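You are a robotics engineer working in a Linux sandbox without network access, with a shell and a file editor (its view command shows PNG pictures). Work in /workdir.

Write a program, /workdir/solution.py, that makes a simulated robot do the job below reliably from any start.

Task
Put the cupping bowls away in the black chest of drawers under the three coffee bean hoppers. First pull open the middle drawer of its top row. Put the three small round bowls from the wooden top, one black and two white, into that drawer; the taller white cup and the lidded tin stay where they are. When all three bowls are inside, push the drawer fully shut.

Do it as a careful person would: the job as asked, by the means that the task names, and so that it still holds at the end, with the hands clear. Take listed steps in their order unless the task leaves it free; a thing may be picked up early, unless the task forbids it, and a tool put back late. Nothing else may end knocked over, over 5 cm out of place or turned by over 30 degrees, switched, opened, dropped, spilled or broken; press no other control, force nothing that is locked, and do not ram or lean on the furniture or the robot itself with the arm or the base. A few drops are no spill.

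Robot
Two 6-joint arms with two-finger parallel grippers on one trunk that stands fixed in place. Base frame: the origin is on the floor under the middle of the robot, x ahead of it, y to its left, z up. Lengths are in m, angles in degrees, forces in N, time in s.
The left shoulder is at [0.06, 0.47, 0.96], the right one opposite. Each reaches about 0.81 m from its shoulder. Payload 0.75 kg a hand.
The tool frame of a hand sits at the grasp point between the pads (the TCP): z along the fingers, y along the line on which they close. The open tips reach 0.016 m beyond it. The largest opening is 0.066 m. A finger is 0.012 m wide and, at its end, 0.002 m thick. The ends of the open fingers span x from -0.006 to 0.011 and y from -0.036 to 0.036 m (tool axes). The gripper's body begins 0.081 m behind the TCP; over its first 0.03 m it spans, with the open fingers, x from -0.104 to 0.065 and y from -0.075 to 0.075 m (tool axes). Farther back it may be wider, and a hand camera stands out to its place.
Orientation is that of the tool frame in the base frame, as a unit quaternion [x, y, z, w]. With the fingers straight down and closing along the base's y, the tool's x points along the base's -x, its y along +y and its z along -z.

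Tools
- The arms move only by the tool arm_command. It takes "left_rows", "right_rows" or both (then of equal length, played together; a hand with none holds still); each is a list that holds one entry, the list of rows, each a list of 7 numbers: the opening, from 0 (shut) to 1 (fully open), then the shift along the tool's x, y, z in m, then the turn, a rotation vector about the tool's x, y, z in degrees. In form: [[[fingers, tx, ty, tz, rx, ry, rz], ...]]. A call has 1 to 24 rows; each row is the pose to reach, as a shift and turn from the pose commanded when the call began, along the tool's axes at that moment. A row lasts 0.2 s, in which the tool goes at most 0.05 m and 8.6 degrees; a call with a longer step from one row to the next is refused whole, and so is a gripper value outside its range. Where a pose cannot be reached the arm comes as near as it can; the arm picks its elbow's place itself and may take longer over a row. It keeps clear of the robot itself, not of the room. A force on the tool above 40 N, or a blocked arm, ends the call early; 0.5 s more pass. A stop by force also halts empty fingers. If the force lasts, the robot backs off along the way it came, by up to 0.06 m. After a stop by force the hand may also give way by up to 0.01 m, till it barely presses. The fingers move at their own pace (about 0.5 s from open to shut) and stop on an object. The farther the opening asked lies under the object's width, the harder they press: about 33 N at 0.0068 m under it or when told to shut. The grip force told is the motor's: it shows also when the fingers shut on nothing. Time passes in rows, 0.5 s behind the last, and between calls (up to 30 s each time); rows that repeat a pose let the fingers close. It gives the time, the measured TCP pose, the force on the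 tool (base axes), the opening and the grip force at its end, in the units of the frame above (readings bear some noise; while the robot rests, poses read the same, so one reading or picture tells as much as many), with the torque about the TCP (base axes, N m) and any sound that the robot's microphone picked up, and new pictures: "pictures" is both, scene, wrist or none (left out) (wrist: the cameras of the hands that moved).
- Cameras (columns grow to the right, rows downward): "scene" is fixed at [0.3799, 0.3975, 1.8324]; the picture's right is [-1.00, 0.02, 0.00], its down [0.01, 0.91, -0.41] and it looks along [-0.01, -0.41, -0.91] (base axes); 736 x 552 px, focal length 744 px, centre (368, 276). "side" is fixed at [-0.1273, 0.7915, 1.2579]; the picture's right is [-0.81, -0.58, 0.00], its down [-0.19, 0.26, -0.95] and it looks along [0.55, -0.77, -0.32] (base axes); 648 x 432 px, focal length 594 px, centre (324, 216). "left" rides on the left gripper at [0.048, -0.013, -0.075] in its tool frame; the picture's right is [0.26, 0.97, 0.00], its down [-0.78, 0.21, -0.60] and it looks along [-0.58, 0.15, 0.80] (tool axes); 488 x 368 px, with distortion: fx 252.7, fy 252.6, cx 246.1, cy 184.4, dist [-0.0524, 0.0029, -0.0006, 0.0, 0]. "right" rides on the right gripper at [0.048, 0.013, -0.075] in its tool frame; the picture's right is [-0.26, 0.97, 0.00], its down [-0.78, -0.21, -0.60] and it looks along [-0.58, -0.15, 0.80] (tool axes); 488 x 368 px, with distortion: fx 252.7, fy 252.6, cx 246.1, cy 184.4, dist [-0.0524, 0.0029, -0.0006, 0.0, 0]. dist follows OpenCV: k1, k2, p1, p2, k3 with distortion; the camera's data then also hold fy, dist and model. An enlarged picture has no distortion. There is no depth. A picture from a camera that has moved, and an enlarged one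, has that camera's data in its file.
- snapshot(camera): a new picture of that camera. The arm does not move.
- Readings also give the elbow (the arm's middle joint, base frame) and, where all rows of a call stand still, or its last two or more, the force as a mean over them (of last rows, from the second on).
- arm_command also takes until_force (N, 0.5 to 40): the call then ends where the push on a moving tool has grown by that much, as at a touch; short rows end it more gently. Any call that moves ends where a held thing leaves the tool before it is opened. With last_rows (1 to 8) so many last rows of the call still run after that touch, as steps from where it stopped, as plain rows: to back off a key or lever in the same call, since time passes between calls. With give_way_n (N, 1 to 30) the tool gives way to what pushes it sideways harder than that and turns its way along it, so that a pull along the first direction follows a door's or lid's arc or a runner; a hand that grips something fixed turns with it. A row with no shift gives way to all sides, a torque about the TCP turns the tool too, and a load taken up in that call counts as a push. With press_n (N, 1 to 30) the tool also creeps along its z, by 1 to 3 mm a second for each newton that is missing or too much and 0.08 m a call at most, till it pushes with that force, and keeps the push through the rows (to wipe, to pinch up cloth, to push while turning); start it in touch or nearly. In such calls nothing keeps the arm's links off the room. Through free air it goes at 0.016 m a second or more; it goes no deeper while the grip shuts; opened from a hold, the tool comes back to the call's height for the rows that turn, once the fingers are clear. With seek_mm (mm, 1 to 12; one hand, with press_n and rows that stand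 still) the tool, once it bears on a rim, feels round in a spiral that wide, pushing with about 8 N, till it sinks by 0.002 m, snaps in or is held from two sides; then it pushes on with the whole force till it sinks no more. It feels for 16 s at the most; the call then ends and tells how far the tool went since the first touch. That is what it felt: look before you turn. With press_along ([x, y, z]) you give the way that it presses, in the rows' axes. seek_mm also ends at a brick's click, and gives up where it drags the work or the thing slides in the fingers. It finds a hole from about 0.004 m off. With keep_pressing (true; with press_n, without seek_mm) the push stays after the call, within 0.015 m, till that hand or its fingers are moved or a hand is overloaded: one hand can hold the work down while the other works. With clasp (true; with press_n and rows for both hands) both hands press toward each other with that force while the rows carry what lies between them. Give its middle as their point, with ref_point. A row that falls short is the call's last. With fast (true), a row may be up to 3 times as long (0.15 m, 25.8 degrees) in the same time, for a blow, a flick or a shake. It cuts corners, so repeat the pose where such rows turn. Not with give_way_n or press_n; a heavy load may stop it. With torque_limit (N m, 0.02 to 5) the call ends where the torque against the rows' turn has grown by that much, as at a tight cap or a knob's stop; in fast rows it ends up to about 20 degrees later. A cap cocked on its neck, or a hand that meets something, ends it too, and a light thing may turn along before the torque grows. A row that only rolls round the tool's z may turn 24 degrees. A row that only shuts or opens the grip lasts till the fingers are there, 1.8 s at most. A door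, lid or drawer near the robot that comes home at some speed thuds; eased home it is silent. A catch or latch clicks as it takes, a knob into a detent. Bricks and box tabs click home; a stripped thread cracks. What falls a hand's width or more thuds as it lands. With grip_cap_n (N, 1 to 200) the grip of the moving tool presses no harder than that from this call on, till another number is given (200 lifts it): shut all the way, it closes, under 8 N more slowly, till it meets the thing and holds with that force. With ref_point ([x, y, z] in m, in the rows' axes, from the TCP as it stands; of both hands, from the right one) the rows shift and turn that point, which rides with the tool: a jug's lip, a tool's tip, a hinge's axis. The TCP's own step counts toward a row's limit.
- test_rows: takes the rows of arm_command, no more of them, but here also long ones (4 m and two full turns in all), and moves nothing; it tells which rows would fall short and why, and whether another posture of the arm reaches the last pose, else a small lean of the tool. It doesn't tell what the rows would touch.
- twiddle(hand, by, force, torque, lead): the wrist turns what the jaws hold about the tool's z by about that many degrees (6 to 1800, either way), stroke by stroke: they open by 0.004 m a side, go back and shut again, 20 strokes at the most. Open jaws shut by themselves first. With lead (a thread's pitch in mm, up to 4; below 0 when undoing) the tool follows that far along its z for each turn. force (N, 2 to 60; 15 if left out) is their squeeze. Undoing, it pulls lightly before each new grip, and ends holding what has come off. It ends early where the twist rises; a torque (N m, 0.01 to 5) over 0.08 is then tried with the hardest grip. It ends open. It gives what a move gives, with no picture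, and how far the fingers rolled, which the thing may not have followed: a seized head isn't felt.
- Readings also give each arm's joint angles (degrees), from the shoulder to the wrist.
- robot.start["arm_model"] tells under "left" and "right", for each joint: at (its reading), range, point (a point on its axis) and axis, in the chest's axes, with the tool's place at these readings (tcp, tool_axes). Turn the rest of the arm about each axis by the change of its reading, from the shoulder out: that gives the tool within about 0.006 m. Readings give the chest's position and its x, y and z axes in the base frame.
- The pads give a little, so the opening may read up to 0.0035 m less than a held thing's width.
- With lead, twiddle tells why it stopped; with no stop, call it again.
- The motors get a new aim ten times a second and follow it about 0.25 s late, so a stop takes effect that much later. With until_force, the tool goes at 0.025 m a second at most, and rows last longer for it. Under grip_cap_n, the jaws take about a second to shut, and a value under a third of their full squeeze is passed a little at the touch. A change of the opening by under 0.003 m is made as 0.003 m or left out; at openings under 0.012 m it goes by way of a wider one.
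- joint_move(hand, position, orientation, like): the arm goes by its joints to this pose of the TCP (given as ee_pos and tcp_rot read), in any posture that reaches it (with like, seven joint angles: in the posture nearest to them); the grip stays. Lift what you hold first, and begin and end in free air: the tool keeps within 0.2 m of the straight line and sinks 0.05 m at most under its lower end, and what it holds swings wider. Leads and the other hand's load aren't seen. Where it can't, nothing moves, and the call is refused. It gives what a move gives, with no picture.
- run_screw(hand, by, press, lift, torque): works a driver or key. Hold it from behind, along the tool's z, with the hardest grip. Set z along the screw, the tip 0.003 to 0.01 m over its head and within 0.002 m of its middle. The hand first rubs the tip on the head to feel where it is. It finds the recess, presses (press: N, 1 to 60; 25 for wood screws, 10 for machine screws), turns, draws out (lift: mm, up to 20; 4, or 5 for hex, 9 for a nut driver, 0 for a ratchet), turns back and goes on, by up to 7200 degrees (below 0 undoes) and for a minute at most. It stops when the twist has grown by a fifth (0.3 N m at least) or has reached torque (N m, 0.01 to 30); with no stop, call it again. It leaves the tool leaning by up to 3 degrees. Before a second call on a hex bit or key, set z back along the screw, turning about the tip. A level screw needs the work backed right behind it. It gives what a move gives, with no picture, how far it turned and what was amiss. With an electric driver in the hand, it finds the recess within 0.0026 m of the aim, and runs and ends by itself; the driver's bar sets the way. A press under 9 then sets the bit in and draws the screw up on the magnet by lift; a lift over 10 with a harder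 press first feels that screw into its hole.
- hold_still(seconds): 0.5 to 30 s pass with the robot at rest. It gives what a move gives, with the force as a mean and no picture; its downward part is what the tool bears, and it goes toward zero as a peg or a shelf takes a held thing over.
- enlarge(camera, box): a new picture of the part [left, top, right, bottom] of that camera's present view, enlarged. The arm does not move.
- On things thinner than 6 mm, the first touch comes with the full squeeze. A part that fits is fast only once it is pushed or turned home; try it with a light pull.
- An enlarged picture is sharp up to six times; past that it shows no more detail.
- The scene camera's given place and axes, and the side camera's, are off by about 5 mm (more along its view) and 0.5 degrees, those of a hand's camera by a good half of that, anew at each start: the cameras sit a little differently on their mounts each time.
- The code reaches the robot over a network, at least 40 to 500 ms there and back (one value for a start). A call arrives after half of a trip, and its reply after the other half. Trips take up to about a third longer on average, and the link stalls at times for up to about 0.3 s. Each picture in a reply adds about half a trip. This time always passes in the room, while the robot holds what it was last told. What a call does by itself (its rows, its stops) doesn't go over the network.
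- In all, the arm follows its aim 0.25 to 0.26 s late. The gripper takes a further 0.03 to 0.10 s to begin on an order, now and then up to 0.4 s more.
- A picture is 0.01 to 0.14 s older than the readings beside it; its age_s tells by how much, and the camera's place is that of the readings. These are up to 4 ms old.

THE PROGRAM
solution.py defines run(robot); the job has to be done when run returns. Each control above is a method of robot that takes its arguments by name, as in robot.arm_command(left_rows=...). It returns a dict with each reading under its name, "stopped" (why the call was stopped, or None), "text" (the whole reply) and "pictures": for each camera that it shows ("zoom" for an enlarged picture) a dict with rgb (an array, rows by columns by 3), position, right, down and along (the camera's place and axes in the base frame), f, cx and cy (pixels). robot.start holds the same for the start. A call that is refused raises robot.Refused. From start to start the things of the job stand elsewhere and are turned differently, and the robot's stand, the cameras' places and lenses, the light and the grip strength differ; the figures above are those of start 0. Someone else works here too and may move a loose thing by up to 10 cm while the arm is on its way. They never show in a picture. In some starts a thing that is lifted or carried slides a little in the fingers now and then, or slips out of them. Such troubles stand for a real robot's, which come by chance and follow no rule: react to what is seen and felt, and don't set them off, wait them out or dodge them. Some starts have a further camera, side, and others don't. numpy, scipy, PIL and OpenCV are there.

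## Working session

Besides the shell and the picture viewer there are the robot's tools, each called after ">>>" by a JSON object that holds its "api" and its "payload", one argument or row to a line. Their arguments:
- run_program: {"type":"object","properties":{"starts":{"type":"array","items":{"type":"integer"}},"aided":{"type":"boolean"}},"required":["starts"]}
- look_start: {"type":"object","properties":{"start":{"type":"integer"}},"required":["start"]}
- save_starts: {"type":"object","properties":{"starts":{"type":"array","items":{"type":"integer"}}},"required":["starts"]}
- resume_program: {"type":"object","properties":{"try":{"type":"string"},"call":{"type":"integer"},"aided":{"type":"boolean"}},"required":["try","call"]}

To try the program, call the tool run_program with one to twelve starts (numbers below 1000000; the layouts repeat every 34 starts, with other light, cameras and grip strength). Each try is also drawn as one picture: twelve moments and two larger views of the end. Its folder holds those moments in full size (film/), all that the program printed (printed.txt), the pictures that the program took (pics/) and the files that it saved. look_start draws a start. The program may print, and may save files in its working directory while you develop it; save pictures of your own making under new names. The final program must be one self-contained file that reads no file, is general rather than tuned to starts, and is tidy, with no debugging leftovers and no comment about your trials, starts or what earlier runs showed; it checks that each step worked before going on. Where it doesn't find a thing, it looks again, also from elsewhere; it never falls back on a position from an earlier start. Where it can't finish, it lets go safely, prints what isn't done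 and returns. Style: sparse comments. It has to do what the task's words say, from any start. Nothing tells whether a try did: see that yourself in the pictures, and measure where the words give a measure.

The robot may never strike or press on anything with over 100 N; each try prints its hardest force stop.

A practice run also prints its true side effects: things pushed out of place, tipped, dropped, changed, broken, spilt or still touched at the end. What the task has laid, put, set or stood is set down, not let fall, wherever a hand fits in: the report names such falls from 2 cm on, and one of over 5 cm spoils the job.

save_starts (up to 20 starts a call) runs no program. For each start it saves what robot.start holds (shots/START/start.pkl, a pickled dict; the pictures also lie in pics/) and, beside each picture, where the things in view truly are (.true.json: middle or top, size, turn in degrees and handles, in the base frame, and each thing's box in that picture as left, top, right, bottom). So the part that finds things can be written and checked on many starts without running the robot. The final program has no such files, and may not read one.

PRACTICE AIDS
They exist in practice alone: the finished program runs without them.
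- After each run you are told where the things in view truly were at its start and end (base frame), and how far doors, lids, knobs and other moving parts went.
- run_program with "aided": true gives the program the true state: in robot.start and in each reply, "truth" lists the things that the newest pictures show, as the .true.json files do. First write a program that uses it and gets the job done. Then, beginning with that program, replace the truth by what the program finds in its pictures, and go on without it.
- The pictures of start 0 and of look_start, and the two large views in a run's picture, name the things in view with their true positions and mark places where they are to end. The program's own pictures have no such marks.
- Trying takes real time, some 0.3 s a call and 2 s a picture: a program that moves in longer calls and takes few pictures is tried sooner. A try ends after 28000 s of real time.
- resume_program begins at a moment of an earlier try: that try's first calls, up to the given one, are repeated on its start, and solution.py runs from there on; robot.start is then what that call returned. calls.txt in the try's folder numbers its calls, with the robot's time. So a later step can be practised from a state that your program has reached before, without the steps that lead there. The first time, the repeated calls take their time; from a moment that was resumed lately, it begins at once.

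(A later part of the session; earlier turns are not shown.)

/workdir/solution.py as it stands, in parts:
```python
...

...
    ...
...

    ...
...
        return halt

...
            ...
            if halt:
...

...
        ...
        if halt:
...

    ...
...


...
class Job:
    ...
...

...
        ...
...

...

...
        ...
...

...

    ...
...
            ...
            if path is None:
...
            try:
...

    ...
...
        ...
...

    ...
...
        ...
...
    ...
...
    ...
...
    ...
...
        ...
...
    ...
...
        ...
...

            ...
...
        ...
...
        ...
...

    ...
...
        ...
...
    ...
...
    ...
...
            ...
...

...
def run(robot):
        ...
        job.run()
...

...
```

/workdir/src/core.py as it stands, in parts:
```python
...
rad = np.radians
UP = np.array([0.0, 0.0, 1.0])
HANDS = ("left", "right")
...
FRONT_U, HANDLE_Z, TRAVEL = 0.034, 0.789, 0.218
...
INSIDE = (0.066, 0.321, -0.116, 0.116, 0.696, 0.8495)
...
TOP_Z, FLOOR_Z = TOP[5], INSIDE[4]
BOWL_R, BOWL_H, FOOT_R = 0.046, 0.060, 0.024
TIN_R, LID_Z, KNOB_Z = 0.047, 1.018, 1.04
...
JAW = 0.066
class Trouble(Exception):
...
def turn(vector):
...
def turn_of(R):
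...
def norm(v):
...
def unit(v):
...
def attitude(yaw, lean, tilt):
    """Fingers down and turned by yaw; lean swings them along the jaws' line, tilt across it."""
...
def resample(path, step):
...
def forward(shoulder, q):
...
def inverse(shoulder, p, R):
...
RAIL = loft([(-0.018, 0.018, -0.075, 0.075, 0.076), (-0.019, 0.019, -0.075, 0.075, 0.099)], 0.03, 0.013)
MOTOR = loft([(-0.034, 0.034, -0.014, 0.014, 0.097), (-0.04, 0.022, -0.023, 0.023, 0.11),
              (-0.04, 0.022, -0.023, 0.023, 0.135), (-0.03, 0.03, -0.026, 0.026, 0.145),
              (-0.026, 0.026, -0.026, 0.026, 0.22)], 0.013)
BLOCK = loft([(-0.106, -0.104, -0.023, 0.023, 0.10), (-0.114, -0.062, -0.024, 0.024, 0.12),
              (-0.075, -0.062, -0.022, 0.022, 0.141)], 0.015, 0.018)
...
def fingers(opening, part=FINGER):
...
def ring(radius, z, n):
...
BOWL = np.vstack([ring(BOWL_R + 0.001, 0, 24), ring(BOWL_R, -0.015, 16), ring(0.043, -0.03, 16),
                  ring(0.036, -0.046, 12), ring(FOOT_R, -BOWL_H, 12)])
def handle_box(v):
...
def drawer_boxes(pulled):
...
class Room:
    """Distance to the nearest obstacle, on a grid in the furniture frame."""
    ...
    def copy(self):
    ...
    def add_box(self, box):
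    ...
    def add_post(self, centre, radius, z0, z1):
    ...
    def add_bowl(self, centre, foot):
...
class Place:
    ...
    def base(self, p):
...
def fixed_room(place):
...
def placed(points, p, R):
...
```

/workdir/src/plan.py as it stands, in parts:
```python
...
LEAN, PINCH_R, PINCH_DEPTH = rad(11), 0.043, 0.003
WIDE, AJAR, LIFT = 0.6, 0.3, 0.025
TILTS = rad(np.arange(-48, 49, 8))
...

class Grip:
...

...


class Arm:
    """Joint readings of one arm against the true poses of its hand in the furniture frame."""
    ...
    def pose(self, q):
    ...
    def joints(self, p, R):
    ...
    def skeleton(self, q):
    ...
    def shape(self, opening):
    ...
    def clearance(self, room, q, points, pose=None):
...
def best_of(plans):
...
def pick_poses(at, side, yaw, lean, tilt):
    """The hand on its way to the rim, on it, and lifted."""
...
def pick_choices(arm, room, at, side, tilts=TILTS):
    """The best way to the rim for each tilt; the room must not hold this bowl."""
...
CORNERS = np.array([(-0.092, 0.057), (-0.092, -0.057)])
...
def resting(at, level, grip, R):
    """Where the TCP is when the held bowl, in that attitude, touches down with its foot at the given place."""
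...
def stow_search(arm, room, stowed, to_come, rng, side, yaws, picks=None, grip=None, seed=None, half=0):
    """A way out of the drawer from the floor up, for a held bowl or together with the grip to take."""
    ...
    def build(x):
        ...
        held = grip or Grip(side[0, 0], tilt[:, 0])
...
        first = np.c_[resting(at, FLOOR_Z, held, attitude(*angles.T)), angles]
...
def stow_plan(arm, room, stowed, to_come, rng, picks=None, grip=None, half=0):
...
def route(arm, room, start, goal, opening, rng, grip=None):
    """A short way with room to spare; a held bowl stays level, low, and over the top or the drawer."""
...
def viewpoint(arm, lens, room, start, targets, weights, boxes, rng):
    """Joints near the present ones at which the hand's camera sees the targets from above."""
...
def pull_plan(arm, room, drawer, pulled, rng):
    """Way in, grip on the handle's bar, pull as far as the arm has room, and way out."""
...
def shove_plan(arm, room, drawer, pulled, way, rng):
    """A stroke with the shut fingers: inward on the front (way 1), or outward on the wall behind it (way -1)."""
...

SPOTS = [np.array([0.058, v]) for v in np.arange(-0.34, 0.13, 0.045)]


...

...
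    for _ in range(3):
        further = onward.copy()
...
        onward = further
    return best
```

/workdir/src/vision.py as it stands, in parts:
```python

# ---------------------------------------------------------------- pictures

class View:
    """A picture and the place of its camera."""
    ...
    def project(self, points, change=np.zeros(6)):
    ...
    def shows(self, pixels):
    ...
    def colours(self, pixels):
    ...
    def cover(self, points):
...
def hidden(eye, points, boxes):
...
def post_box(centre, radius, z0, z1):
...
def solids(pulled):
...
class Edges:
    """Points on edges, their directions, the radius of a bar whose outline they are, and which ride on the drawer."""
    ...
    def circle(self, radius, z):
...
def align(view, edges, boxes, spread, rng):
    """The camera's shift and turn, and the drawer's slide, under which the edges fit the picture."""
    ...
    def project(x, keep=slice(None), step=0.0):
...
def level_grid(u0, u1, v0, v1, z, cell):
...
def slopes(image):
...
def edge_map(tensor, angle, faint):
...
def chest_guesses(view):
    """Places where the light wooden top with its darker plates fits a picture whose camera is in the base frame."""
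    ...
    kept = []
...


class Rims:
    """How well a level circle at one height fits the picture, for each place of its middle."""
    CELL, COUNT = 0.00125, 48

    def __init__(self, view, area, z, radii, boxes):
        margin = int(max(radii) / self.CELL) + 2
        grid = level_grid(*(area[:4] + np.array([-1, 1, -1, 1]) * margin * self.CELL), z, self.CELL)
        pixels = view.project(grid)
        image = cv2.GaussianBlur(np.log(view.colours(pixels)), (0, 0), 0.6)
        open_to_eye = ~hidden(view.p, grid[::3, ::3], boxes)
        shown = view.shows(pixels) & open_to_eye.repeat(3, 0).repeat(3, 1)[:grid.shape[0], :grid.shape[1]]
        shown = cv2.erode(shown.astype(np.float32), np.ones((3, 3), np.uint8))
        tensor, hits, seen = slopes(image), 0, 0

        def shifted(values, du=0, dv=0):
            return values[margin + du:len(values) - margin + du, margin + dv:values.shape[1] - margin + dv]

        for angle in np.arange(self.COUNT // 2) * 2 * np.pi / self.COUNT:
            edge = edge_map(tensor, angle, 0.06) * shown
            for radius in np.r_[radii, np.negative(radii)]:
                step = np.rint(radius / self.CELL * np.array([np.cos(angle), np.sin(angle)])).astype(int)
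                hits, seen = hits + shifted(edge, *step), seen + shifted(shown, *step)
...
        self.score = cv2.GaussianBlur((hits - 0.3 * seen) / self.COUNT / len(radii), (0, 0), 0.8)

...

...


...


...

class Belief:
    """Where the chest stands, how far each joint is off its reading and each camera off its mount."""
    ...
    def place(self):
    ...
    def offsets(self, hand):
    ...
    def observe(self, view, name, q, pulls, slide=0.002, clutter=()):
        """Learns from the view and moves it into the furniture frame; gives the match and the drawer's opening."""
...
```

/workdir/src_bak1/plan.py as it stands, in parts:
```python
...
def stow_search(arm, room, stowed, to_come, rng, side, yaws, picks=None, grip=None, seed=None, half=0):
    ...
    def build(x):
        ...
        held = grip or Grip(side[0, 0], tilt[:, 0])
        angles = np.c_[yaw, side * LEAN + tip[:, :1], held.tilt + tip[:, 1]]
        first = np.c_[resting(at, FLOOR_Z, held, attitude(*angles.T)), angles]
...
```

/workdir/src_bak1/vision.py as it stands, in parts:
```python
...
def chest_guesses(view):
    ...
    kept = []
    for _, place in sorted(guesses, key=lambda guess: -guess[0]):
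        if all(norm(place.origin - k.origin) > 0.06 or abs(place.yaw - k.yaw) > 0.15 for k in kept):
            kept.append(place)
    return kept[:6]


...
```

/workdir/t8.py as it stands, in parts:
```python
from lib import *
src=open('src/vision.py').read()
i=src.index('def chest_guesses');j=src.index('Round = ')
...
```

```bash
cd /workdir && python3 - <<'EOF'
v=open('src/vision.py').read()
v=v.replace('''    for _, place in sorted(guesses, key=lambda guess: -guess[0]):
        if all(norm(place.origin - k.origin) > 0.06 or abs(place.yaw - k.yaw) > 0.15 for k in kept):
            kept.append(place)
    return kept[:6]
''','''    for score, place in sorted(guesses, key=lambda guess: -guess[0]):
        if all(norm(place.origin - k.origin) > 0.06 or abs(place.yaw - k.yaw) > 0.15 for _, k in kept):
            kept.append((score, place))
    return kept[:4]
''')
i=v.index('Round = ');j=v.index('class Belief')
v=v[:i]+'''class Rims:
    """How well a level circle at one height fits the picture, for each place of its middle."""
    CELL, COUNT = 0.00125, 48

    def __init__(self, view, area, z, radii, boxes):
        margin = int(max(radii) / self.CELL) + 2
        grid = level_grid(*(area[:4] + np.array([-1, 1, -1, 1]) * margin * self.CELL), z, self.CELL)
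        pixels = view.project(grid)
        image = cv2.GaussianBlur(np.log(view.colours(pixels)), (0, 0), 0.6)
        open_to_eye = ~hidden(view.p, grid[::3, ::3], boxes)
        shown = view.shows(pixels) & open_to_eye.repeat(3, 0).repeat(3, 1)[:grid.shape[0], :grid.shape[1]]
        shown = cv2.erode(shown.astype(np.float32), np.ones((3, 3), np.uint8))
        tensor, hits, seen = slopes(image), 0, 0

        def shifted(values, du=0, dv=0):
            return values[margin + du:len(values) - margin + du, margin + dv:values.shape[1] - margin + dv]

        for angle in np.arange(self.COUNT // 2) * 2 * np.pi / self.COUNT:
            edge = edge_map(tensor, angle, 0.06) * shown
            for radius in np.r_[radii, np.negative(radii)]:
                step = np.rint(radius / self.CELL * np.array([np.cos(angle), np.sin(angle)])).astype(int)
                hits, seen = hits + shifted(edge, *step), seen + shifted(shown, *step)
        self.places, self.shown = shifted(grid)[..., :2], seen / self.COUNT / len(radii)
        self.score = cv2.GaussianBlur((hits - 0.3 * seen) / self.COUNT / len(radii), (0, 0), 0.8)

    def cell(self, at):
        return np.unravel_index(np.argmin(norm(self.places - at)), self.score.shape)

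    def near(self, at, reach):
        score = np.where(norm(self.places - at) < reach, self.score, -1)
        return float(score.max()), self.places[np.unravel_index(np.argmax(score), score.shape)]


Round = namedtuple("Round", "score at")


def rounds_in(maps, least):
    """The circles on which the pictures agree, best first."""
    total = sum(cv2.dilate(rims.score, np.ones((7, 7), np.uint8)) + 0.1 * rims.score for rims in maps)
    places, rounds = maps[0].places, []
    while total.max() > least:
        rough = places[np.unravel_index(np.argmax(total), total.shape)]
        scores, spots = zip(*(rims.near(rough, 0.009) for rims in maps))
        rounds.append(Round(float(total.max()), np.average(spots, 0, np.maximum(scores, 1e-3) ** 2)))
        total[norm(places - rough) < 0.078] = 0
    return rounds


'''+v[j:]
open('src/vision.py','w').write(v)

p=open('src/plan.py').read()
i=p.index('class Grip');j=p.index('class Arm')
p=p[:i]+'''class Grip:
    """A bowl pinched at its rim: the side of the jaws it hangs on, and the hand's tilt and lean when it is level."""

    def __init__(self, side, tilt, lean=None, p=None):
        self.side, self.tilt, self.lean = side, tilt, side * LEAN if lean is None else lean
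        self.R = np.swapaxes(attitude(0, self.lean, tilt), -1, -2)
        self.p = self.R @ [0, side * PINCH_R, PINCH_DEPTH] if p is None else p
        self.points = placed(BOWL, self.p, self.R)


'''+p[j:]
p=p.replace("angles = np.c_[yaw, side * LEAN + tip[:, :1], held.tilt + tip[:, 1]]","angles = np.c_[yaw, held.lean + tip[:, 0], held.tilt + tip[:, 1]]")
i=p.index('SPOTS = ')
p=p[:i]+'''SPOTS = [np.array([0.058, v]) for v in np.arange(-0.34, 0.13, 0.045)]


def relay_hop(tables, final):
    """The first move on the best way from place 0 to a place where the last grip is good.

    tables[hand] holds the worth of each grip at each place; gives the worth, the hand, the place and the grip."""
    onward, best = np.r_[-1, final[1:]], (-1.0,)
    for _ in range(3):
        further = onward.copy()
        for hand, table in tables.items():
            move, rest = np.minimum(table[:, None], table[None]), onward[None, :, None]
            worth = np.minimum(move, rest) + 0.1 * np.minimum(np.maximum(move, rest), 0.024) - 0.004
            best = max(best, (worth[0].max(), hand, *np.unravel_index(np.argmax(worth[0]), worth[0].shape)))
            further[1:] = np.maximum(further[1:], worth[1:].max((1, 2)))
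        onward = further
    return best
'''
open('src/plan.py','w').write(p)
EOF
cat > src/task.py <<'EOF'


# ---------------------------------------------------------------- moving

QUICK, STEADY, SLOW = 0.035, 0.02, 0.008


class Limb(Arm):
    """Moves an arm, making up for the way its soft joints trail their aim."""

    def __init__(self, hand, belief, robot):
        super().__init__(hand, belief)
        self.robot, self.opening, self.grip, self.way_out = robot, 1.0, None, None
        self.lag = rad([[-0.2, -1.2, -0.7, -0.4, -0.4, -0.4], [0.2, 0.4, 0.4, 0.4, 0.4, 0.4]])
        self.read(robot.start)
        self.aim = self.q
        self.lens = self.view(robot.start["pictures"][hand])
        p, R = forward(self.shoulder, self.q)[:2]
        self.lens.p, self.lens.R = (self.lens.p - p) @ R, R.T @ self.lens.R

    def read(self, reply):
        R = Rotation.from_quat(reply[f"{self.hand}_tcp_rot"]).as_matrix()
        self.q = inverse(self.shoulder, np.array(reply[f"{self.hand}_ee_pos"]), R)
        self.width = reply[f"{self.hand}_width"]

    @property
    def holds(self):
        return self.opening == 0 and 0.0015 < self.width < 0.016

    def view(self, picture):
        view, (p, R) = View(picture), forward(self.shoulder, self.q)[:2]
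        for finger in np.split(fingers(self.width / JAW), 2):
            view.cover(placed(finger, p, R))
        return view

    def send(self, aims):
        (p0, R0), (p, R) = (forward(self.shoulder, q)[:2] for q in (self.aim, aims))
        rows = np.c_[np.full(len(p), self.opening), (p - p0) @ R0, np.degrees(turn_of(R0.T @ R))]
        reply = self.robot.arm_command(**{f"{self.hand}_rows": [rows.tolist()]})
        self.read(reply)
        halt = reply["stopped"] or next((reply[key] for key in reply if "out of reach" in key), None)
        self.aim = self.q if halt else aims[-1]
        return halt

    def follow(self, path, pace, free=True):
        """Runs along a joint path; gives the reason if the arm was halted."""
        start, lead = self.q, self.aim - self.q
        path, aims = resample([start, *path], 0.004), [self.aim]
        for q, step in zip(path[1:], np.diff(path, axis=0)):
            lead = np.clip(lead + 6 * step, np.minimum(self.lag[0], lead), np.maximum(self.lag[1], lead))
            aims.append(q + lead)
        p, R = forward(self.shoulder, aims)[:2]
        turns = norm(turn_of(np.swapaxes(R[:-1], 1, 2) @ R[1:]))
        rows = np.r_[0, np.cumsum(np.maximum(norm(np.diff(p, axis=0)) / pace, turns / min(0.12, 5 * pace)) + 1e-9)]
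        marks = np.linspace(0, rows[-1], int(rows[-1]) + 2)[1:]
        aims = np.stack([np.interp(marks, rows, joint) for joint in np.transpose(aims)], 1)
        for first in range(0, len(aims), 24):
            halt = self.send(aims[first:first + 24])
            if halt:
                return halt
        for way, edge in zip((-1, 1), self.lag):
            moved = free & (way * (path[-1] - path[max(len(path) - 12, 0)]) > 0.003) & (np.abs(self.q - start) > 0.002)
            edge[moved] = np.clip(self.aim - self.q, -0.06, 0.06)[moved]
        self.lag[:] = np.sort(self.lag, 0)
        return None

    def move(self, path, pace, within=None):
        halt = self.follow(path, pace)
        for _ in range(3 if within else 0):
            marks = [placed(RAIL[[0, -1]] * [[0], [1]], *self.pose(q)) for q in (self.q, path[-1])]
            if not halt and norm(marks[0] - marks[1]).max() > within:
                halt = self.follow(path[-1:], SLOW)
        if halt:
            raise Trouble(f"the {self.hand} arm was halted: {halt}")

    def jaws(self, opening):
        self.opening = opening
        self.send(np.array([self.aim] * 2))

    def back_out(self):
        """Goes back along the way that led into a narrow place."""
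        path, self.way_out = self.way_out, None
        if path is not None:
            path = resample(path, 0.02)
            self.follow(path[np.argmin(norm(path - self.q)):], 0.012)


# ---------------------------------------------------------------- the job

COUNT = 3
RIM_RADII = [0.0425, BOWL_R]
TOP_AREA = np.array([0.0, 0.41, -0.46, 0.2])


def grid_points(u0, u1, v0, v1, z):
    return level_grid(u0, u1, v0, v1, z, 0.035).reshape(-1, 3)


class Job:
    def __init__(self, robot):
        self.robot, self.rng = robot, np.random.default_rng(0)
        self.limbs = {hand: Limb(hand, None, robot) for hand in HANDS}
        self.pulled, self.bowls, self.tin, self.stowed = 0.0, None, None, []
        self.main = self.belief = self.fixed = self.source = self.half = None
        self.drawer = Room()
        for box in [*drawer_boxes(0), handle_box(0)]:
            self.drawer.add_box(box)

    # ------------------------------------------------------------ what is where

    def room(self, limb, drawer=True, without=None):
        room = self.fixed.copy()
        if drawer:
            for box in [*drawer_boxes(self.pulled), handle_box(0) - np.array([1, 1, 0, 0, 0, 0]) * self.pulled]:
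                room.add_box(box)
        for at in self.stowed:
            room.add_bowl(at + [TRAVEL - self.pulled, 0], FLOOR_Z)
        if self.bowls is None:
            room.add_box((0.0, 0.41, -0.46, -0.05, TOP_Z, TOP_Z + BOWL_H))
            room.add_box((0.24, 0.41, -0.46, -0.15, TOP_Z, KNOB_Z))
        else:
            room.add_post(self.tin, TIN_R + 0.003, TOP_Z, LID_Z)
            room.add_post(self.tin, 0.014, LID_Z, KNOB_Z)
        for k, at in enumerate(self.bowls or []):
            if k != without:
                room.add_bowl(at, TOP_Z)
        for other in self.limbs.values():
            if other is not limb:
                hand = placed(other.shape(1), *other.pose(other.q))
                room.add_box(np.c_[hand.min(0), hand.max(0)].ravel())
                for point in resample(other.skeleton(other.q), 0.07):
                    room.add_post(point, 0.05, point[2] - 0.05, point[2] + 0.05)
        return room

    def sight_blocks(self):
        return solids(self.pulled) + ([] if self.tin is None else [post_box(self.tin, 0.035, TOP_Z, LID_Z - 0.005)])

    def scene_view(self, picture):
        view = View(picture)
        for limb in self.limbs.values():
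            p, R, elbow, wrist = forward(limb.shoulder, limb.q)
            for part in (fingers(limb.width / JAW), RAIL, MOTOR, BLOCK):
                view.cover(placed(part, p, R))
            for a, b in ((limb.shoulder, elbow), (elbow, wrist)):
                view.cover(np.vstack([end + way * 0.04 * np.eye(3) for end in (a, b) for way in (1, -1)]))
        return view

    def look(self, limb=None, pulls=None, slide=0.0015):
        """A new picture from that hand, or else of the scene, set into the furniture frame."""
        name = limb.hand if limb else "scene"
        picture = self.robot.snapshot(camera=name)["pictures"][name]
        view = limb.view(picture) if limb else self.scene_view(picture)
        if limb and limb.grip:
            self.check_grip(limb, view)
            view.cover(placed(limb.grip.points, *forward(limb.shoulder, limb.q)[:2]))
        clutter = [post_box(at, 0.04, TOP_Z, TOP_Z + BOWL_H) for at in self.bowls or []]
        view.match, pulled = self.belief.observe(view, name, limb and limb.q, pulls or [self.pulled], slide, clutter)
        self.pulled = float(np.clip(pulled, 0, TRAVEL))
        return view

    def find_chest(self):
        picture = self.robot.start["pictures"]["scene"]
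        rivals = [[score, Belief(place, self.rng)] for score, place in chest_guesses(self.scene_view(picture))]
        for parked in (False, True):
            for rival in rivals:
                rival[0] += rival[1].observe(self.scene_view(picture), "scene", None, [0.0])[0].score
            score, self.belief = max(rivals, key=lambda rival: rival[0])
            self.fixed = fixed_room(self.belief.place)
            for limb in self.limbs.values():
                limb.belief = self.belief
            self.main = min(self.limbs.values(), key=lambda limb: norm(limb.shoulder - self.belief.place.origin))
            if not parked:
                for limb in sorted(self.limbs.values(), key=lambda limb: abs(limb.q[0])):
                    self.park(limb)
                picture = self.robot.snapshot(camera="scene")["pictures"]["scene"]
        if score < 100:
            raise Trouble("the chest of drawers is not to be seen")

    def look_round(self, limb, targets):
        """Yields the scene's picture, then the hand's from places that show what has been seen least."""
        weights = np.ones(len(targets))
        for camera in (None, limb, limb, limb, limb):
            if camera:
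                room = self.room(limb)
                self.go(limb, viewpoint(limb, limb.lens, room, limb.q, targets, weights, self.sight_blocks(),
                                        self.rng).path, 1.0, room)
            view = self.look(camera)
            seen = view.shows(view.project(targets)) & ~hidden(view.p, targets, self.sight_blocks())
            weights[seen] *= 0.15 if camera else 0.5
            yield view

    def survey(self, limb):
        """Finds the tin and the bowls that still stand on the top."""
        wanted, rims, lids = COUNT - len(self.stowed), [], []
        targets = np.vstack([grid_points(0.03, 0.37, -0.43, -0.08, TOP_Z + BOWL_H),
                             grid_points(0.03, 0.1, -0.06, 0.16, TOP_Z + BOWL_H)])
        for view in self.look_round(limb, targets):
            rims.append(Rims(view, TOP_AREA, TOP_Z + BOWL_H, RIM_RADII, solids(0)))
            lids.append(Rims(view, TOP_AREA, LID_Z, [TIN_R], solids(0)))
            bowls, tins = rounds_in(rims, 0.13), rounds_in(lids, 0.13)
            tins = [t for t in tins if all(norm(t.at - b.at) > 0.07 or t.score > b.score for b in bowls)]
            if tins and (self.tin is None or tins[0].score > 0.3):
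                tin = tins[0].at
            else:
                tin = self.tin
            bowls = [b for b in bowls if tin is None or norm(b.at - tin) > 0.07][:wanted]
            if len(rims) > 1 and tin is not None and len(bowls) == wanted and bowls[-1].score > 0.25:
                break
        if tin is None or not bowls:
            raise Trouble("no bowl is to be seen on the top" if tin is not None else "the tin is not to be seen")
        self.tin, self.bowls = tin, sorted((b.at for b in bowls), key=norm)

    def inspect_drawer(self, expected):
        """Finds the bowls in the open drawer; the first expected place is that of the newest."""
        area = np.array([INSIDE[0] - TRAVEL + 0.03, INSIDE[1] - TRAVEL - 0.03, -0.085, 0.085])
        targets = np.vstack([ring(BOWL_R, FLOOR_Z + BOWL_H, 12) + [*at, 0] for at in expected[:1] + expected])
        rims = []
        for view in self.look_round(self.main, targets):
            rims.append(Rims(view, area, FLOOR_Z + BOWL_H, RIM_RADII, solids(self.pulled)))
            bowls = rounds_in(rims, 0.1)[:len(expected)]
            if len(rims) > 1 and len(bowls) == len(expected) and bowls[-1].score > 0.17:
                break
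        self.stowed = [b.at - [TRAVEL - self.pulled, 0] for b in bowls]

    # ------------------------------------------------------------ free moves

    def go(self, limb, goal, opening, room=None, within=None):
        room = room or self.room(limb)
        limb.opening = opening
        for tries_left in (2, 1, 0):
            path = route(limb, room, limb.q, goal, max(opening, limb.width / JAW), self.rng, limb.grip)
            if path is None:
                raise Trouble(f"the {limb.hand} arm has no free way")
            try:
                return limb.move(path, STEADY if limb.grip else QUICK, within)
            except Trouble:
                if not tries_left or (limb.grip and not limb.holds):
                    raise

    def park(self, limb):
        room = self.room(limb)
        goals = rad([(swing, -30, 105, 0, 105, 0) for swing in (0, 15, -15, 30, -30)])
        gaps = np.minimum(limb.clearance(room, goals, limb.shape(1)), 0.05)
        self.go(limb, goals[np.argmax(gaps)], 1.0, room)

    # ------------------------------------------------------------ the drawer

    def stroke(self, planner, opening, pulls):
        """Brings the hand before the drawer, checks the aim by its camera, and gives the rest of the path."""
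        limb = self.main
        plan = planner(limb, self.room(limb, drawer=False))
        if plan.gap < 0.002:
            raise Trouble("the hand has no room at the drawer")
        p, R = limb.pose(plan.path)
        self.go(limb, plan.path[0], opening)
        self.look(limb, pulls)
        limb.move(limb.joints(p, R)[:1], SLOW, 0.004)
        limb.way_out = limb.joints(p, R)[2::-1]
        limb.move(limb.joints(p, R)[:2], 0.012, 0.003)
        return plan, p, R

    def measure_drawer(self, felt):
        edge = np.linspace((FRONT_U - felt - 0.03, -0.16, 0.83), (FRONT_U - felt - 0.03, 0.16, 0.83), 12)
        before, self.pulled = self.pulled, float(np.clip(felt, 0, TRAVEL))
        limb, room = self.main, self.room(self.main)
        targets = np.vstack([edge, edge + [0.045, 0, 0.04], edge * [0, 1, 0] + [0, 0, TOP_Z]])
        self.go(limb, viewpoint(limb, limb.lens, room, limb.q, targets, np.ones(len(targets)), solids(self.pulled),
                                self.rng).path, 1.0, room)
        self.look(limb, [self.pulled, (before + self.pulled) / 2, before], 0.012)

    def pull_handle(self):
        limb = self.main
        plan, p, R = self.stroke(lambda arm, room: pull_plan(arm, room, self.drawer, self.pulled, self.rng), WIDE, None)
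        self.look(limb)
        path = limb.joints(p, R)
        limb.move(path[1:2], SLOW, 0.003)
        limb.move(path[2:3], SLOW, 0.002)
        limb.jaws(0.0)
        if not limb.holds:
            raise Trouble("the fingers missed the handle")
        limb.way_out = None
        limb.follow(path[3:-1], 0.012, free=False)
        p, R = limb.pose(limb.q)
        limb.follow([limb.joints(p + [0.001, 0, 0], R)], SLOW, free=False)
        limb.jaws(0.4)
        limb.follow([limb.joints(p - 0.032 * R[:, 2], R), limb.joints(p - 0.034 * R[:, 2] + 0.02 * UP, R)], SLOW)
        self.measure_drawer(-p[0])

    def shove(self, way):
        limb = self.main
        plan, p, R = self.stroke(lambda arm, room: shove_plan(arm, room, self.drawer, self.pulled, way, self.rng),
                                 0.0, None)
        limb.way_out, goal = None, self.pulled - way * plan.detail[-1]
        halt = limb.follow(limb.joints(p, R)[2:-2], 0.009, free=False)

        def short():
            return way * (p[-3] - limb.pose(limb.q)[0])[0]

        at_end = min(goal, TRAVEL - goal) < 0.002
        for _ in range(6 if at_end and not halt else 0):
            before, (aim_p, aim_R) = short(), limb.pose(limb.aim)
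            halt = limb.send(limb.joints(aim_p + np.outer([0.003, 0.006], [way, 0, 0]), np.array([aim_R] * 2)))
            if halt or before - short() < 0.002 and short() < 0.004:
                break
        felt, (here, R) = goal + way * short(), limb.pose(limb.q)
        limb.follow(limb.joints(here + p[-2:] - p[-3], np.array([R] * 2)), 0.012)
        self.measure_drawer(felt)

    def open_drawer(self):
        if self.pulled < 0.11:
            self.pull_handle()
        else:
            self.shove(-1)

    # ------------------------------------------------------------ the bowls

    def check_grip(self, limb, view):
        """Measures in the hand's picture how the bowl hangs in the fingers."""
        grip, (p, R) = limb.grip, forward(limb.shoulder, limb.q)[:2]
        given = view.p, view.R
        view.p, view.R = ((view.p - p) @ R - grip.p) @ grip.R, grip.R.T @ R.T @ view.R
        arm = view.p - np.array([0, -grip.side * PINCH_R, -0.01])
        swing = np.r_[np.cross(np.eye(3), arm).T, np.eye(3)]
        spread = np.diag(np.r_[0.003, 0.002, 0.005, [1e-3] * 4] ** 2)
        spread[:6, :6] += swing @ np.diag([0.08, 0.15, 0.05]) ** 2 @ swing.T
        edges = Edges().circle(RIM_RADII[0], -0.001).circle(RIM_RADII[1], -0.002)
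        match = align(view, edges, [], spread, self.rng)
        if match.score > 5:
            back = turn(match.change[3:6]).T
            axis = grip.R @ back[:, 2]
            centre = grip.p + grip.R @ (view.p - back @ (view.p + match.change[:3]))
            limb.grip = Grip(grip.side, np.arctan2(-axis[0], -axis[2]), np.arcsin(axis[1]), centre)
        view.p, view.R = given
        return match

    def picks(self, limb, room, at):
        return {side: pick_choices(limb, room, at, side) for side in (1, -1)}

    def order_front(self):
        """The front corner to fill first: the one that leaves the easier way into the other."""
        def last_worth(corner):
            room = self.room(self.main)
            room.add_bowl(corner, FLOOR_Z)
            return stow_plan(self.main, room, [], 0, self.rng).worth

        return np.sign(max(CORNERS, key=last_worth)[1])

    def next_bowl(self):
        """Takes one bowl to the drawer or, where no grip suits both places, to a handier spot on the top."""
        main, to_come = self.main, COUNT - 1 - len(self.stowed)
        self.survey(main)
        half = self.order_front() if to_come == 1 else 0
        direct = []
        for k, at in enumerate(self.bowls):
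            room = self.room(main, without=k)
            picks = self.picks(main, room, at)
            if best_of(picks[1] + picks[-1]).gap > 0.003:
                direct.append((stow_plan(main, room, self.stowed, to_come, self.rng, picks, half=half), k))
                if direct[-1][0].gap > 0.011:
                    break
        plan, k = max(direct, key=lambda pair: pair[0].worth, default=(None, None))
        gap = plan.gap if plan else -1
        if gap < 0.008 and self.relay(stow_plan(main, self.room(main), self.stowed, to_come, self.rng, half=half), gap):
            return
        if gap < 0.002:
            raise Trouble("no bowl can be brought into the drawer")
        self.take(main, k, plan.detail[0], plan.detail[4])
        self.stow(plan, to_come)

    def relay(self, ideal, to_beat):
        last = (ideal.detail[0] < 0) * len(TILTS) + np.argmin(np.abs(TILTS - ideal.detail[4]))
        for k, at in enumerate(self.bowls if ideal.gap > to_beat + 0.002 else []):
            others = self.bowls[:k] + self.bowls[k + 1:]
            places = [at] + [spot for spot in SPOTS if all(norm(spot - other) > 0.115 for other in others)]
            choices = {}
            for hand, limb in self.limbs.items():
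                room = self.room(limb, without=k)
                choices[hand] = [sum(self.picks(limb, room, place).values(), []) for place in places]
            tables = {hand: np.array([[pick.worth for pick in row] for row in rows]) for hand, rows in choices.items()}
            worth, hand, to, index = relay_hop(tables, tables[self.main.hand][:, last])
            if worth > max(to_beat, 0.001):
                limb, detail = self.limbs[hand], choices[hand][to][index].detail
                if limb is not self.main:
                    self.park(self.main)
                    self.survey(limb)
                    k = int(np.argmin(norm(np.array(self.bowls) - at)))
                self.take(limb, k, detail[0], detail[3])
                self.set_down(limb, places[to], detail)
                if limb is not self.main:
                    self.park(limb)
                return True
        return False

    def take(self, limb, k, side, tilt):
        at = self.bowls[k]
        pick, = pick_choices(limb, self.room(limb, without=k), at, side, np.array([tilt]))
        if pick.gap < 0.002:
            raise Trouble("the hand has no room at the bowl")

        def way():
            p, R = pick_poses(at, *pick.detail)
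            return limb.joints(p, np.broadcast_to(R, (len(p), 3, 3)))

        self.go(limb, way()[0], WIDE)
        for stage in (0, 1):
            area = np.repeat(at, 2) + [-0.03, 0.03, -0.03, 0.03]
            rims = Rims(self.look(limb), area, TOP_Z + BOWL_H, RIM_RADII, solids(0))
            score, found = rims.near(at, 0.02)
            if score < 0.06:
                raise Trouble("the bowl is no longer where it was seen")
            at = self.bowls[k] = found
            limb.way_out = way()[2::-1]
            limb.move(way()[stage:stage + 2], SLOW, 0.002)
        limb.jaws(0.0)
        if not limb.holds:
            raise Trouble("the fingers missed the rim")
        limb.grip, limb.way_out, self.source = Grip(side, tilt), None, (self.bowls.pop(k), pick.detail)
        limb.move(way()[3:], SLOW, 0.006)
        self.look(limb)
        if not limb.holds:
            raise Trouble("the bowl slipped from the fingers")

    def set_down(self, limb, at, detail):
        grip = limb.grip
        R = attitude(detail[1], grip.lean + detail[0] * detail[2], grip.tilt)
        p = resting(at[None], TOP_Z, grip, R[None])[0]
        self.go(limb, limb.joints(p + LIFT * UP, R), 0.0)
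        self.look(limb)
        p = resting(at[None], TOP_Z, limb.grip, R[None])[0]
        limb.move([limb.joints(p + 0.012 * UP, R)], SLOW, 0.003)
        limb.follow([limb.joints(p, R)], 0.004, free=False)
        limb.jaws(0.5)
        limb.grip = None
        self.bowls.append(at)
        limb.move([limb.joints(p + 0.065 * unit(UP - R[:, 2]), R)], 0.012)

    def stow(self, plan, to_come):
        limb = self.main
        room = self.room(limb)

        def fitted():
            yaw, half = plan.detail[3], np.sign(plan.detail[2]) * (to_come == 1)
            return stow_search(limb, room, self.stowed, to_come, self.rng, limb.grip.side, (yaw - 0.4, yaw + 0.4),
                               grip=limb.grip, seed=plan.detail, half=half).run(25)

        plan = fitted()
        if plan.gap < 0.006:
            plan = best_of([plan, stow_plan(limb, room, self.stowed, to_come, self.rng, grip=limb.grip)])
        if plan.gap < 0.001:
            raise Trouble("the bowl hangs badly for the drawer")
        self.go(limb, plan.path[-1], 0.0, room)
        self.look(limb)
        plan = fitted()
        p, R = limb.pose(plan.path)
        limb.way_out = plan.path
        limb.move(plan.path[:6:-1], 0.012, 0.003)
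        self.look(limb)
        path = limb.way_out = limb.joints(p, R)
        limb.move(path[7:1:-1], SLOW, 0.002)
        if not limb.holds:
            raise Trouble("the bowl slipped from the fingers")
        limb.follow(path[1::-1], 0.005, free=False)
        limb.jaws(AJAR)
        limb.grip = None
        limb.move(path[:3], 0.005)
        limb.back_out()
        expected = [plan.detail[1:3]] + self.stowed
        self.stowed = expected
        self.inspect_drawer(expected)

    # ------------------------------------------------------------ the whole

    def recover(self):
        """Leaves narrow places and sets down what is still held."""
        for limb in self.limbs.values():
            if not limb.holds:
                limb.grip = None
            if limb.way_out is not None and not limb.grip:
                limb.jaws(max(limb.opening, AJAR))
            limb.back_out()
            if limb.grip:
                self.set_down(limb, *self.source)
            if self.main and limb is not self.main:
                self.park(limb)

    def until(self, done, step, tries):
        for _ in range(tries):
            if done():
                return
            try:
                step()
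            except Trouble as trouble:
                print("Trying again:", trouble)
                self.recover()
        if not done():
            raise Trouble("the tries for this step are used up")

    def run(self):
        self.find_chest()
        self.measure_drawer(0.0)
        self.until(lambda: self.pulled > TRAVEL - 0.005, self.open_drawer, 5)
        self.until(lambda: len(self.stowed) == COUNT, self.next_bowl, 16)
        self.until(lambda: self.pulled < 0.003, lambda: self.shove(1), 5)
        self.park(self.main)


def run(robot):
    job = Job(robot)
    try:
        job.run()
        print("Done: the three bowls are in the drawer and it is shut.")
    except (Trouble, robot.Refused) as trouble:
        print(f"Not done: {trouble}. {len(job.stowed)} of {COUNT} bowls are in the drawer, "
              f"which stands {job.pulled:.3f} m open.")
EOF
cat > src/debug.py <<'EOF'


import pickle as _pk, time as _tm, functools as _ft, traceback as _tb
np.set_printoptions(linewidth=220, suppress=True, precision=3)
_LOG, _T = [], {'t': 0}
def _r(x, k=1e3): return np.round(np.asarray(x, float) * k).astype(int).tolist()
def _say(*a): print('%6.1f' % _T['t'], *a, flush=True)
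def _wrap(cls, name, after=None, before=None):
    f = getattr(cls, name) if cls else globals()[name]
    def g(*a, **k):
        if before: before(*a, **k)
        r = f(*a, **k)
        if after: after(r, *a, **k)
        return r
    setattr(cls, name, g) if cls else globals().__setitem__(name, g)
def _read(_, s, reply): _T['t'] = reply['t']; s.force = reply[s.hand + '_force']; s.reply = reply
_wrap(Limb, 'read', _read)
def _follow(r, s, path, pace, free=True):
    p, R = s.pose(s.q); P, Q = s.pose(np.array(path[-1]))
    _say('   mv', s.hand[0], 'at', _r(p), 'err', _r(p - P), _r(turn_of(R @ Q.T), 57.3), 'F', _r(s.belief.place.R.T @ s.force, 1), 'w', _r(s.width), 'lead', _r(s.aim - s.q, 573), r or '')
_wrap(Limb, 'follow', _follow)
_wrap(Limb, 'jaws', lambda r, s, o: _say('   jaws', o, 'w', round(s.width, 4)))
def _send(r, s, aims):
    if len(aims) == 2 and (aims[0] != aims[1]).any(): _say('   nudge at', _r(s.pose(s.q)[0], 1e4), 'aim', _r(s.pose(s.aim)[0], 1e4), 'F', _r(s.belief.place.R.T @ s.force, 1), r or '')
    if 'sound' in s.reply or 'heard' in s.reply['text']: _say('   SOUND', [l for l in s.reply['text'].split('\n') if 'sound' in l or 'heard' in l])
_wrap(Limb, 'send', _send)
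def _look(v, s, limb=None, pulls=None, slide=0):
    m = v.match
    _say('  look', len(_LOG), limb.hand if limb else 'scene', 'sc', round(m.score), round(float(m.share), 2), 'chg', _r(m.change[:3]), _r(m.change[3:6], 573), 'pulled', _r(s.pulled), 'place', _r(s.belief.place.origin[:2]), round(np.degrees(s.belief.place.yaw), 1), 'off', _r(s.belief.offsets(limb.hand), 573) if limb else '')
    d = dict(v.__dict__); d['image'] = cv2.imencode('.jpg', np.clip(v.image - 14, 0, 255).astype(np.uint8), [1, 97])[1]; d['clear'] = np.packbits(v.clear); d['match'] = tuple(m)
    _LOG.append(dict(view=d, hand=limb and limb.hand, q=limb and limb.q, pose=limb and limb.pose(limb.q), width=limb and limb.width, grip=limb and limb.grip and dict(limb.grip.__dict__), pulled=s.pulled, bowls=list(s.bowls or []), stowed=list(s.stowed), tin=s.tin, place=(*s.belief.place.origin[:2], s.belief.place.yaw), step=_T.get('step')))
_wrap(Job, 'look', _look)
for _n in 'survey inspect_drawer park pull_handle shove measure_drawer order_front relay take set_down stow recover'.split():
    def _b(s, *a, n=_n, **k):
        _T['step'] = n; _say(n.upper(), *[x.hand if isinstance(x, Limb) else x for x in a if isinstance(x, (Limb, int, float))])
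    _wrap(Job, _n, before=_b)
_wrap(Job, 'survey', lambda r, s, l: _say(' bowls', _r(s.bowls), 'tin', _r(s.tin), 'base', _r([s.belief.place.base(np.r_[b, 0])[:2] for b in s.bowls])))
_wrap(Job, 'inspect_drawer', lambda r, s, e: _say(' stowed', _r(s.stowed), 'expected', _r(e)))
_wrap(None, 'rounds_in', lambda r, *a: _say('    rounds', [(round(x.score, 2), _r(x.at)) for x in r]))
def _near(r, s, at, reach):
    if reach > .01: _say('    near', round(r[0], 2), _r(r[1]), 'moved', _r(r[1] - at), 'shown', round(float(s.shown[s.cell(r[1])]), 2))
_wrap(Rims, 'near', _near)
_wrap(Job, 'check_grip', lambda m, s, l, v: _say('    grip sc', round(m.score), round(float(m.share), 2), 'tilt', _r(l.grip.tilt, 57.3), 'lean', _r(l.grip.lean, 57.3), 'centre', _r(l.grip.p @ l.grip.R)))
def _plan(name):
    def f(p, *a, **k): _say('  plan', name, 'w', _r(p.worth), 'gap', _r(p.gap), np.round(p.detail[:9], 2).tolist())
    return f
for _n in 'stow_plan pull_plan shove_plan viewpoint'.split(): _wrap(None, _n, _plan(_n))
_wrap(None, 'relay_hop', lambda r, *a: _say('  hop', r))
def _route(r, arm, room, start, goal, opening, rng, grip=None):
    pts = arm.shape(opening) if grip is None else np.vstack([arm.shape(opening), grip.points])
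    _say('   route', 'ends', _r(arm.clearance(room, np.array([start, goal]), pts)), 'none' if r is None else ('gap', _r(arm.clearance(room, r, pts).min()), 'len', _r(norm(np.diff(arm.pose(r)[0], axis=0)).sum())), _r(goal, 57.3))
_wrap(None, 'route', _route)
_run = run
def run(robot):
    t = _tm.process_time()
    try: _run(robot)
    except Exception: print(_tb.format_exc())
    _pk.dump(_LOG, open('log.pkl', 'wb'))
    print('\n' * 40 + 'cpu', round(_tm.process_time() - t), 'looks', len(_LOG))
EOF
cat > mk.sh <<'EOF'
cd /workdir; cat src/core.py src/vision.py src/plan.py src/task.py $( [ "$1" = final ] || echo src/debug.py ) > solution.py; python3 -c "import solution" && wc -l solution.py
EOF
sh mk.sh
```

```text
1509 solution.py
```

>>> {"api": "run_program", "payload": {
  "starts": [2]
}}

```text
start 2: the program ran to its end; ended at 298 s after 114 calls; force stops 0; side effects: none; picture: runs/012_start2/film.png
truly, at the start (base frame, m): top spare lid drawer middle [0.642, -0.451, 0.754], slid to 0.0 (shut 0.0, open 0.218); cupping bowl middle [0.344, -0.633, 0.93], turned 25.0 degrees; cupping bowl middle [0.479, -0.511, 0.93], turned 45.0 degrees; cupping bowl middle [0.397, -0.786, 0.93], turned 165.0 degrees; decaf bean bin lever middle [0.565, -0.559, 1.166], turned to -0.0 degrees (shut 0.0, open 50.0); locker door nine middle [0.724, 0.439, 1.208], turned to 0.0 degrees (shut 0.0, open 95.0); kenya bean bin lever middle [0.713, -0.411, 1.166], turned to -0.0 degrees (shut 0.0, open 50.0)
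truly, at the end (base frame, m): top spare lid drawer middle [0.642, -0.451, 0.754], slid to -0.0 (shut 0.0, open 0.218); cupping bowl middle [0.607, -0.495, 0.726], turned -131.0 degrees; cupping bowl middle [0.719, -0.522, 0.726], turned -7.0 degrees; cupping bowl middle [0.686, -0.427, 0.726], turned -34.0 degrees; decaf bean bin lever middle [0.565, -0.559, 1.166], turned to -0.0 degrees (shut 0.0, open 50.0); refill tin lid middle [0.571, -0.744, 1.025], turned -135.0 degrees
truly, parts that move: top spare lid drawer slides from 0 (shut) to 218 (open) mm: 0 at the start, 0 to 218.4 on the way, -0 at the end; decaf bean bin lever turns from 0 (shut) to 50 (open) degrees: -0 at the start, -0 to -0 on the way, -0 at the end; locker door nine turns from 0 (shut) to 95 (open) degrees: 0 at the start, 0 to 0 on the way, 0 at the end; kenya bean bin lever turns from 0 (shut) to 50 (open) degrees: -0 at the start, -0 to -0 on the way, -0 at the end; brazil bean bin lever turns from 0 (shut) to 50 (open) degrees: -0 at the start, -0 to -0 on the way, -0 at the end; top sachet drawer slides from 0 (shut) to 218 (open) mm: 0 at the start, 0 to 0 on the way, 0 at the end; second spare lid drawer slides from 0 (shut) to 218 (open) mm: 0 at the start, 0 to 0 on the way, 0 at the end; top napkin drawer slides from 0 (shut) to 218 (open) mm: 0 at the start, 0 to 0 on the way, 0 at the end
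0.16, [2, 13])]
 254.5   plan viewpoint w 1092 gap 35 [0.49, 0.31, 1.48, -0.31, 1.5, -1.2]
 254.5    route ends [35, 35] ('gap', 35, 'len', 50) [28, 18, 85, -18, 86, -69]
 259.4    mv r at [-84, -47, 973] err [-1, -2, -1] [0, 0, 0] F [6, 15, -1] w 66 lead [3, -18, 9, -7, -1, 5] 
 259.4   look 30 right sc 38 0.39 chg [-2, 1, 3] [5, -2, 1] pulled 218 place [550, -352] -44.8 off [9, -4, 8, -18, -27, -1]
 259.4     rounds [(0.85, [-84, 47]), (0.69, [6, 3]), (0.61, [-90, -54])]
 259.4  stowed [[-84, 47], [6, 3], [-90, -54]] expected [[-91, 50], [6, 4], [-89, -57]]
 259.4 SHOVE 1
 259.4   plan shove_plan w 30 gap 21 [0.01, 1.3, -0.02, -0.0, 0.07, 0.0, 0.0, 0.83, 0.22]
 259.4    route ends [35, 24] ('gap', 24, 'len', 234) [69, 49, 86, -59, 98, 140]
 271.3    nudge at [-2655, 21, 8462] aim [-2677, -3, 8442] F [3, -4, 4] 
 271.3    mv r at [-265, 2, 846] err [2, 1, 1] [0, -1, 1] F [3, -4, 4] w 0 lead [4, 1, 5, 1, 0, 7] 
 271.3   look 31 right sc 50 0.56 chg [1, 0, 0] [-2, -1, 0] pulled 218 place [550, -352] -44.8 off [9, -4, 8, -18, -27, -2]
 272.6    mv r at [-268, 2, 845] err [0, 1, 0] [0, 0, 0] F [5, -12, 4] w 0 lead [4, -1, -2, 5, 0, 5] 
 274.5    mv r at [-212, -1, 828] err [2, -2, -3] [0, 0, 0] F [-6, 14, -10] w 0 lead [-1, -21, 6, 0, -6, 3] 
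 275.6    nudge at [-2162, 24, 8319] aim [-2200, 63, 8458] F [2, -1, -8] 
 275.6    mv r at [-216, 2, 832] err [-1, 2, 1] [0, 0, 0] F [2, -1, -8] w 0 lead [3, -21, 2, 0, 0, 1] 
 282.4    SOUND ['heard: thud']
 282.4    mv r at [16, 0, 829] err [-1, -1, -1] [0, 1, 0] F [-4, -11, 6] w 0 lead [-1, 6, -2, -6, 1, -1] 
 283.4    nudge at [174, 10, 8280] aim [233, 3, 8267] F [-9, -14, 8] 
 285.9    mv r at [-67, 2, 840] err [-1, 0, 1] [0, 1, 0] F [1, 13, -11] w 0 lead [3, -17, 5, 1, 4, 1] 
 285.9 MEASURE_DRAWER -7.905941297898719e-05
 285.9   plan viewpoint w 725 gap 35 [0.58, 0.14, 1.58, -0.61, 0.98, 2.78]
 285.9    route ends [29, 35] ('gap', 29, 'len', 220) [33, 8, 90, -35, 56, 160]
 292.0    mv r at [-75, 38, 1053] err [-1, 0, -4] [-1, 0, 0] F [-2, 2, -6] w 66 lead [-2, -19, -1, 1, -6, 4] 
 292.0   look 32 right sc 89 0.52 chg [-1, 0, 0] [-1, -2, -1] pulled 0 place [550, -352] -44.8 off [9, -4, 8, -18, -27, -2]
 292.0 PARK right
 292.0    route ends [35, 35] ('gap', 35, 'len', 344) [0, -30, 105, 0, 105, 0]
 298.0    mv r at [-125, -295, 1128] err [-3, -3, 3] [1, -1, 0] F [6, 8, 7] w 66 lead [0, -6, 2, -2, 5, -2] 
Done: the three bowls are in the drawer and it is shut.








































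cpu 96 looks 33
```

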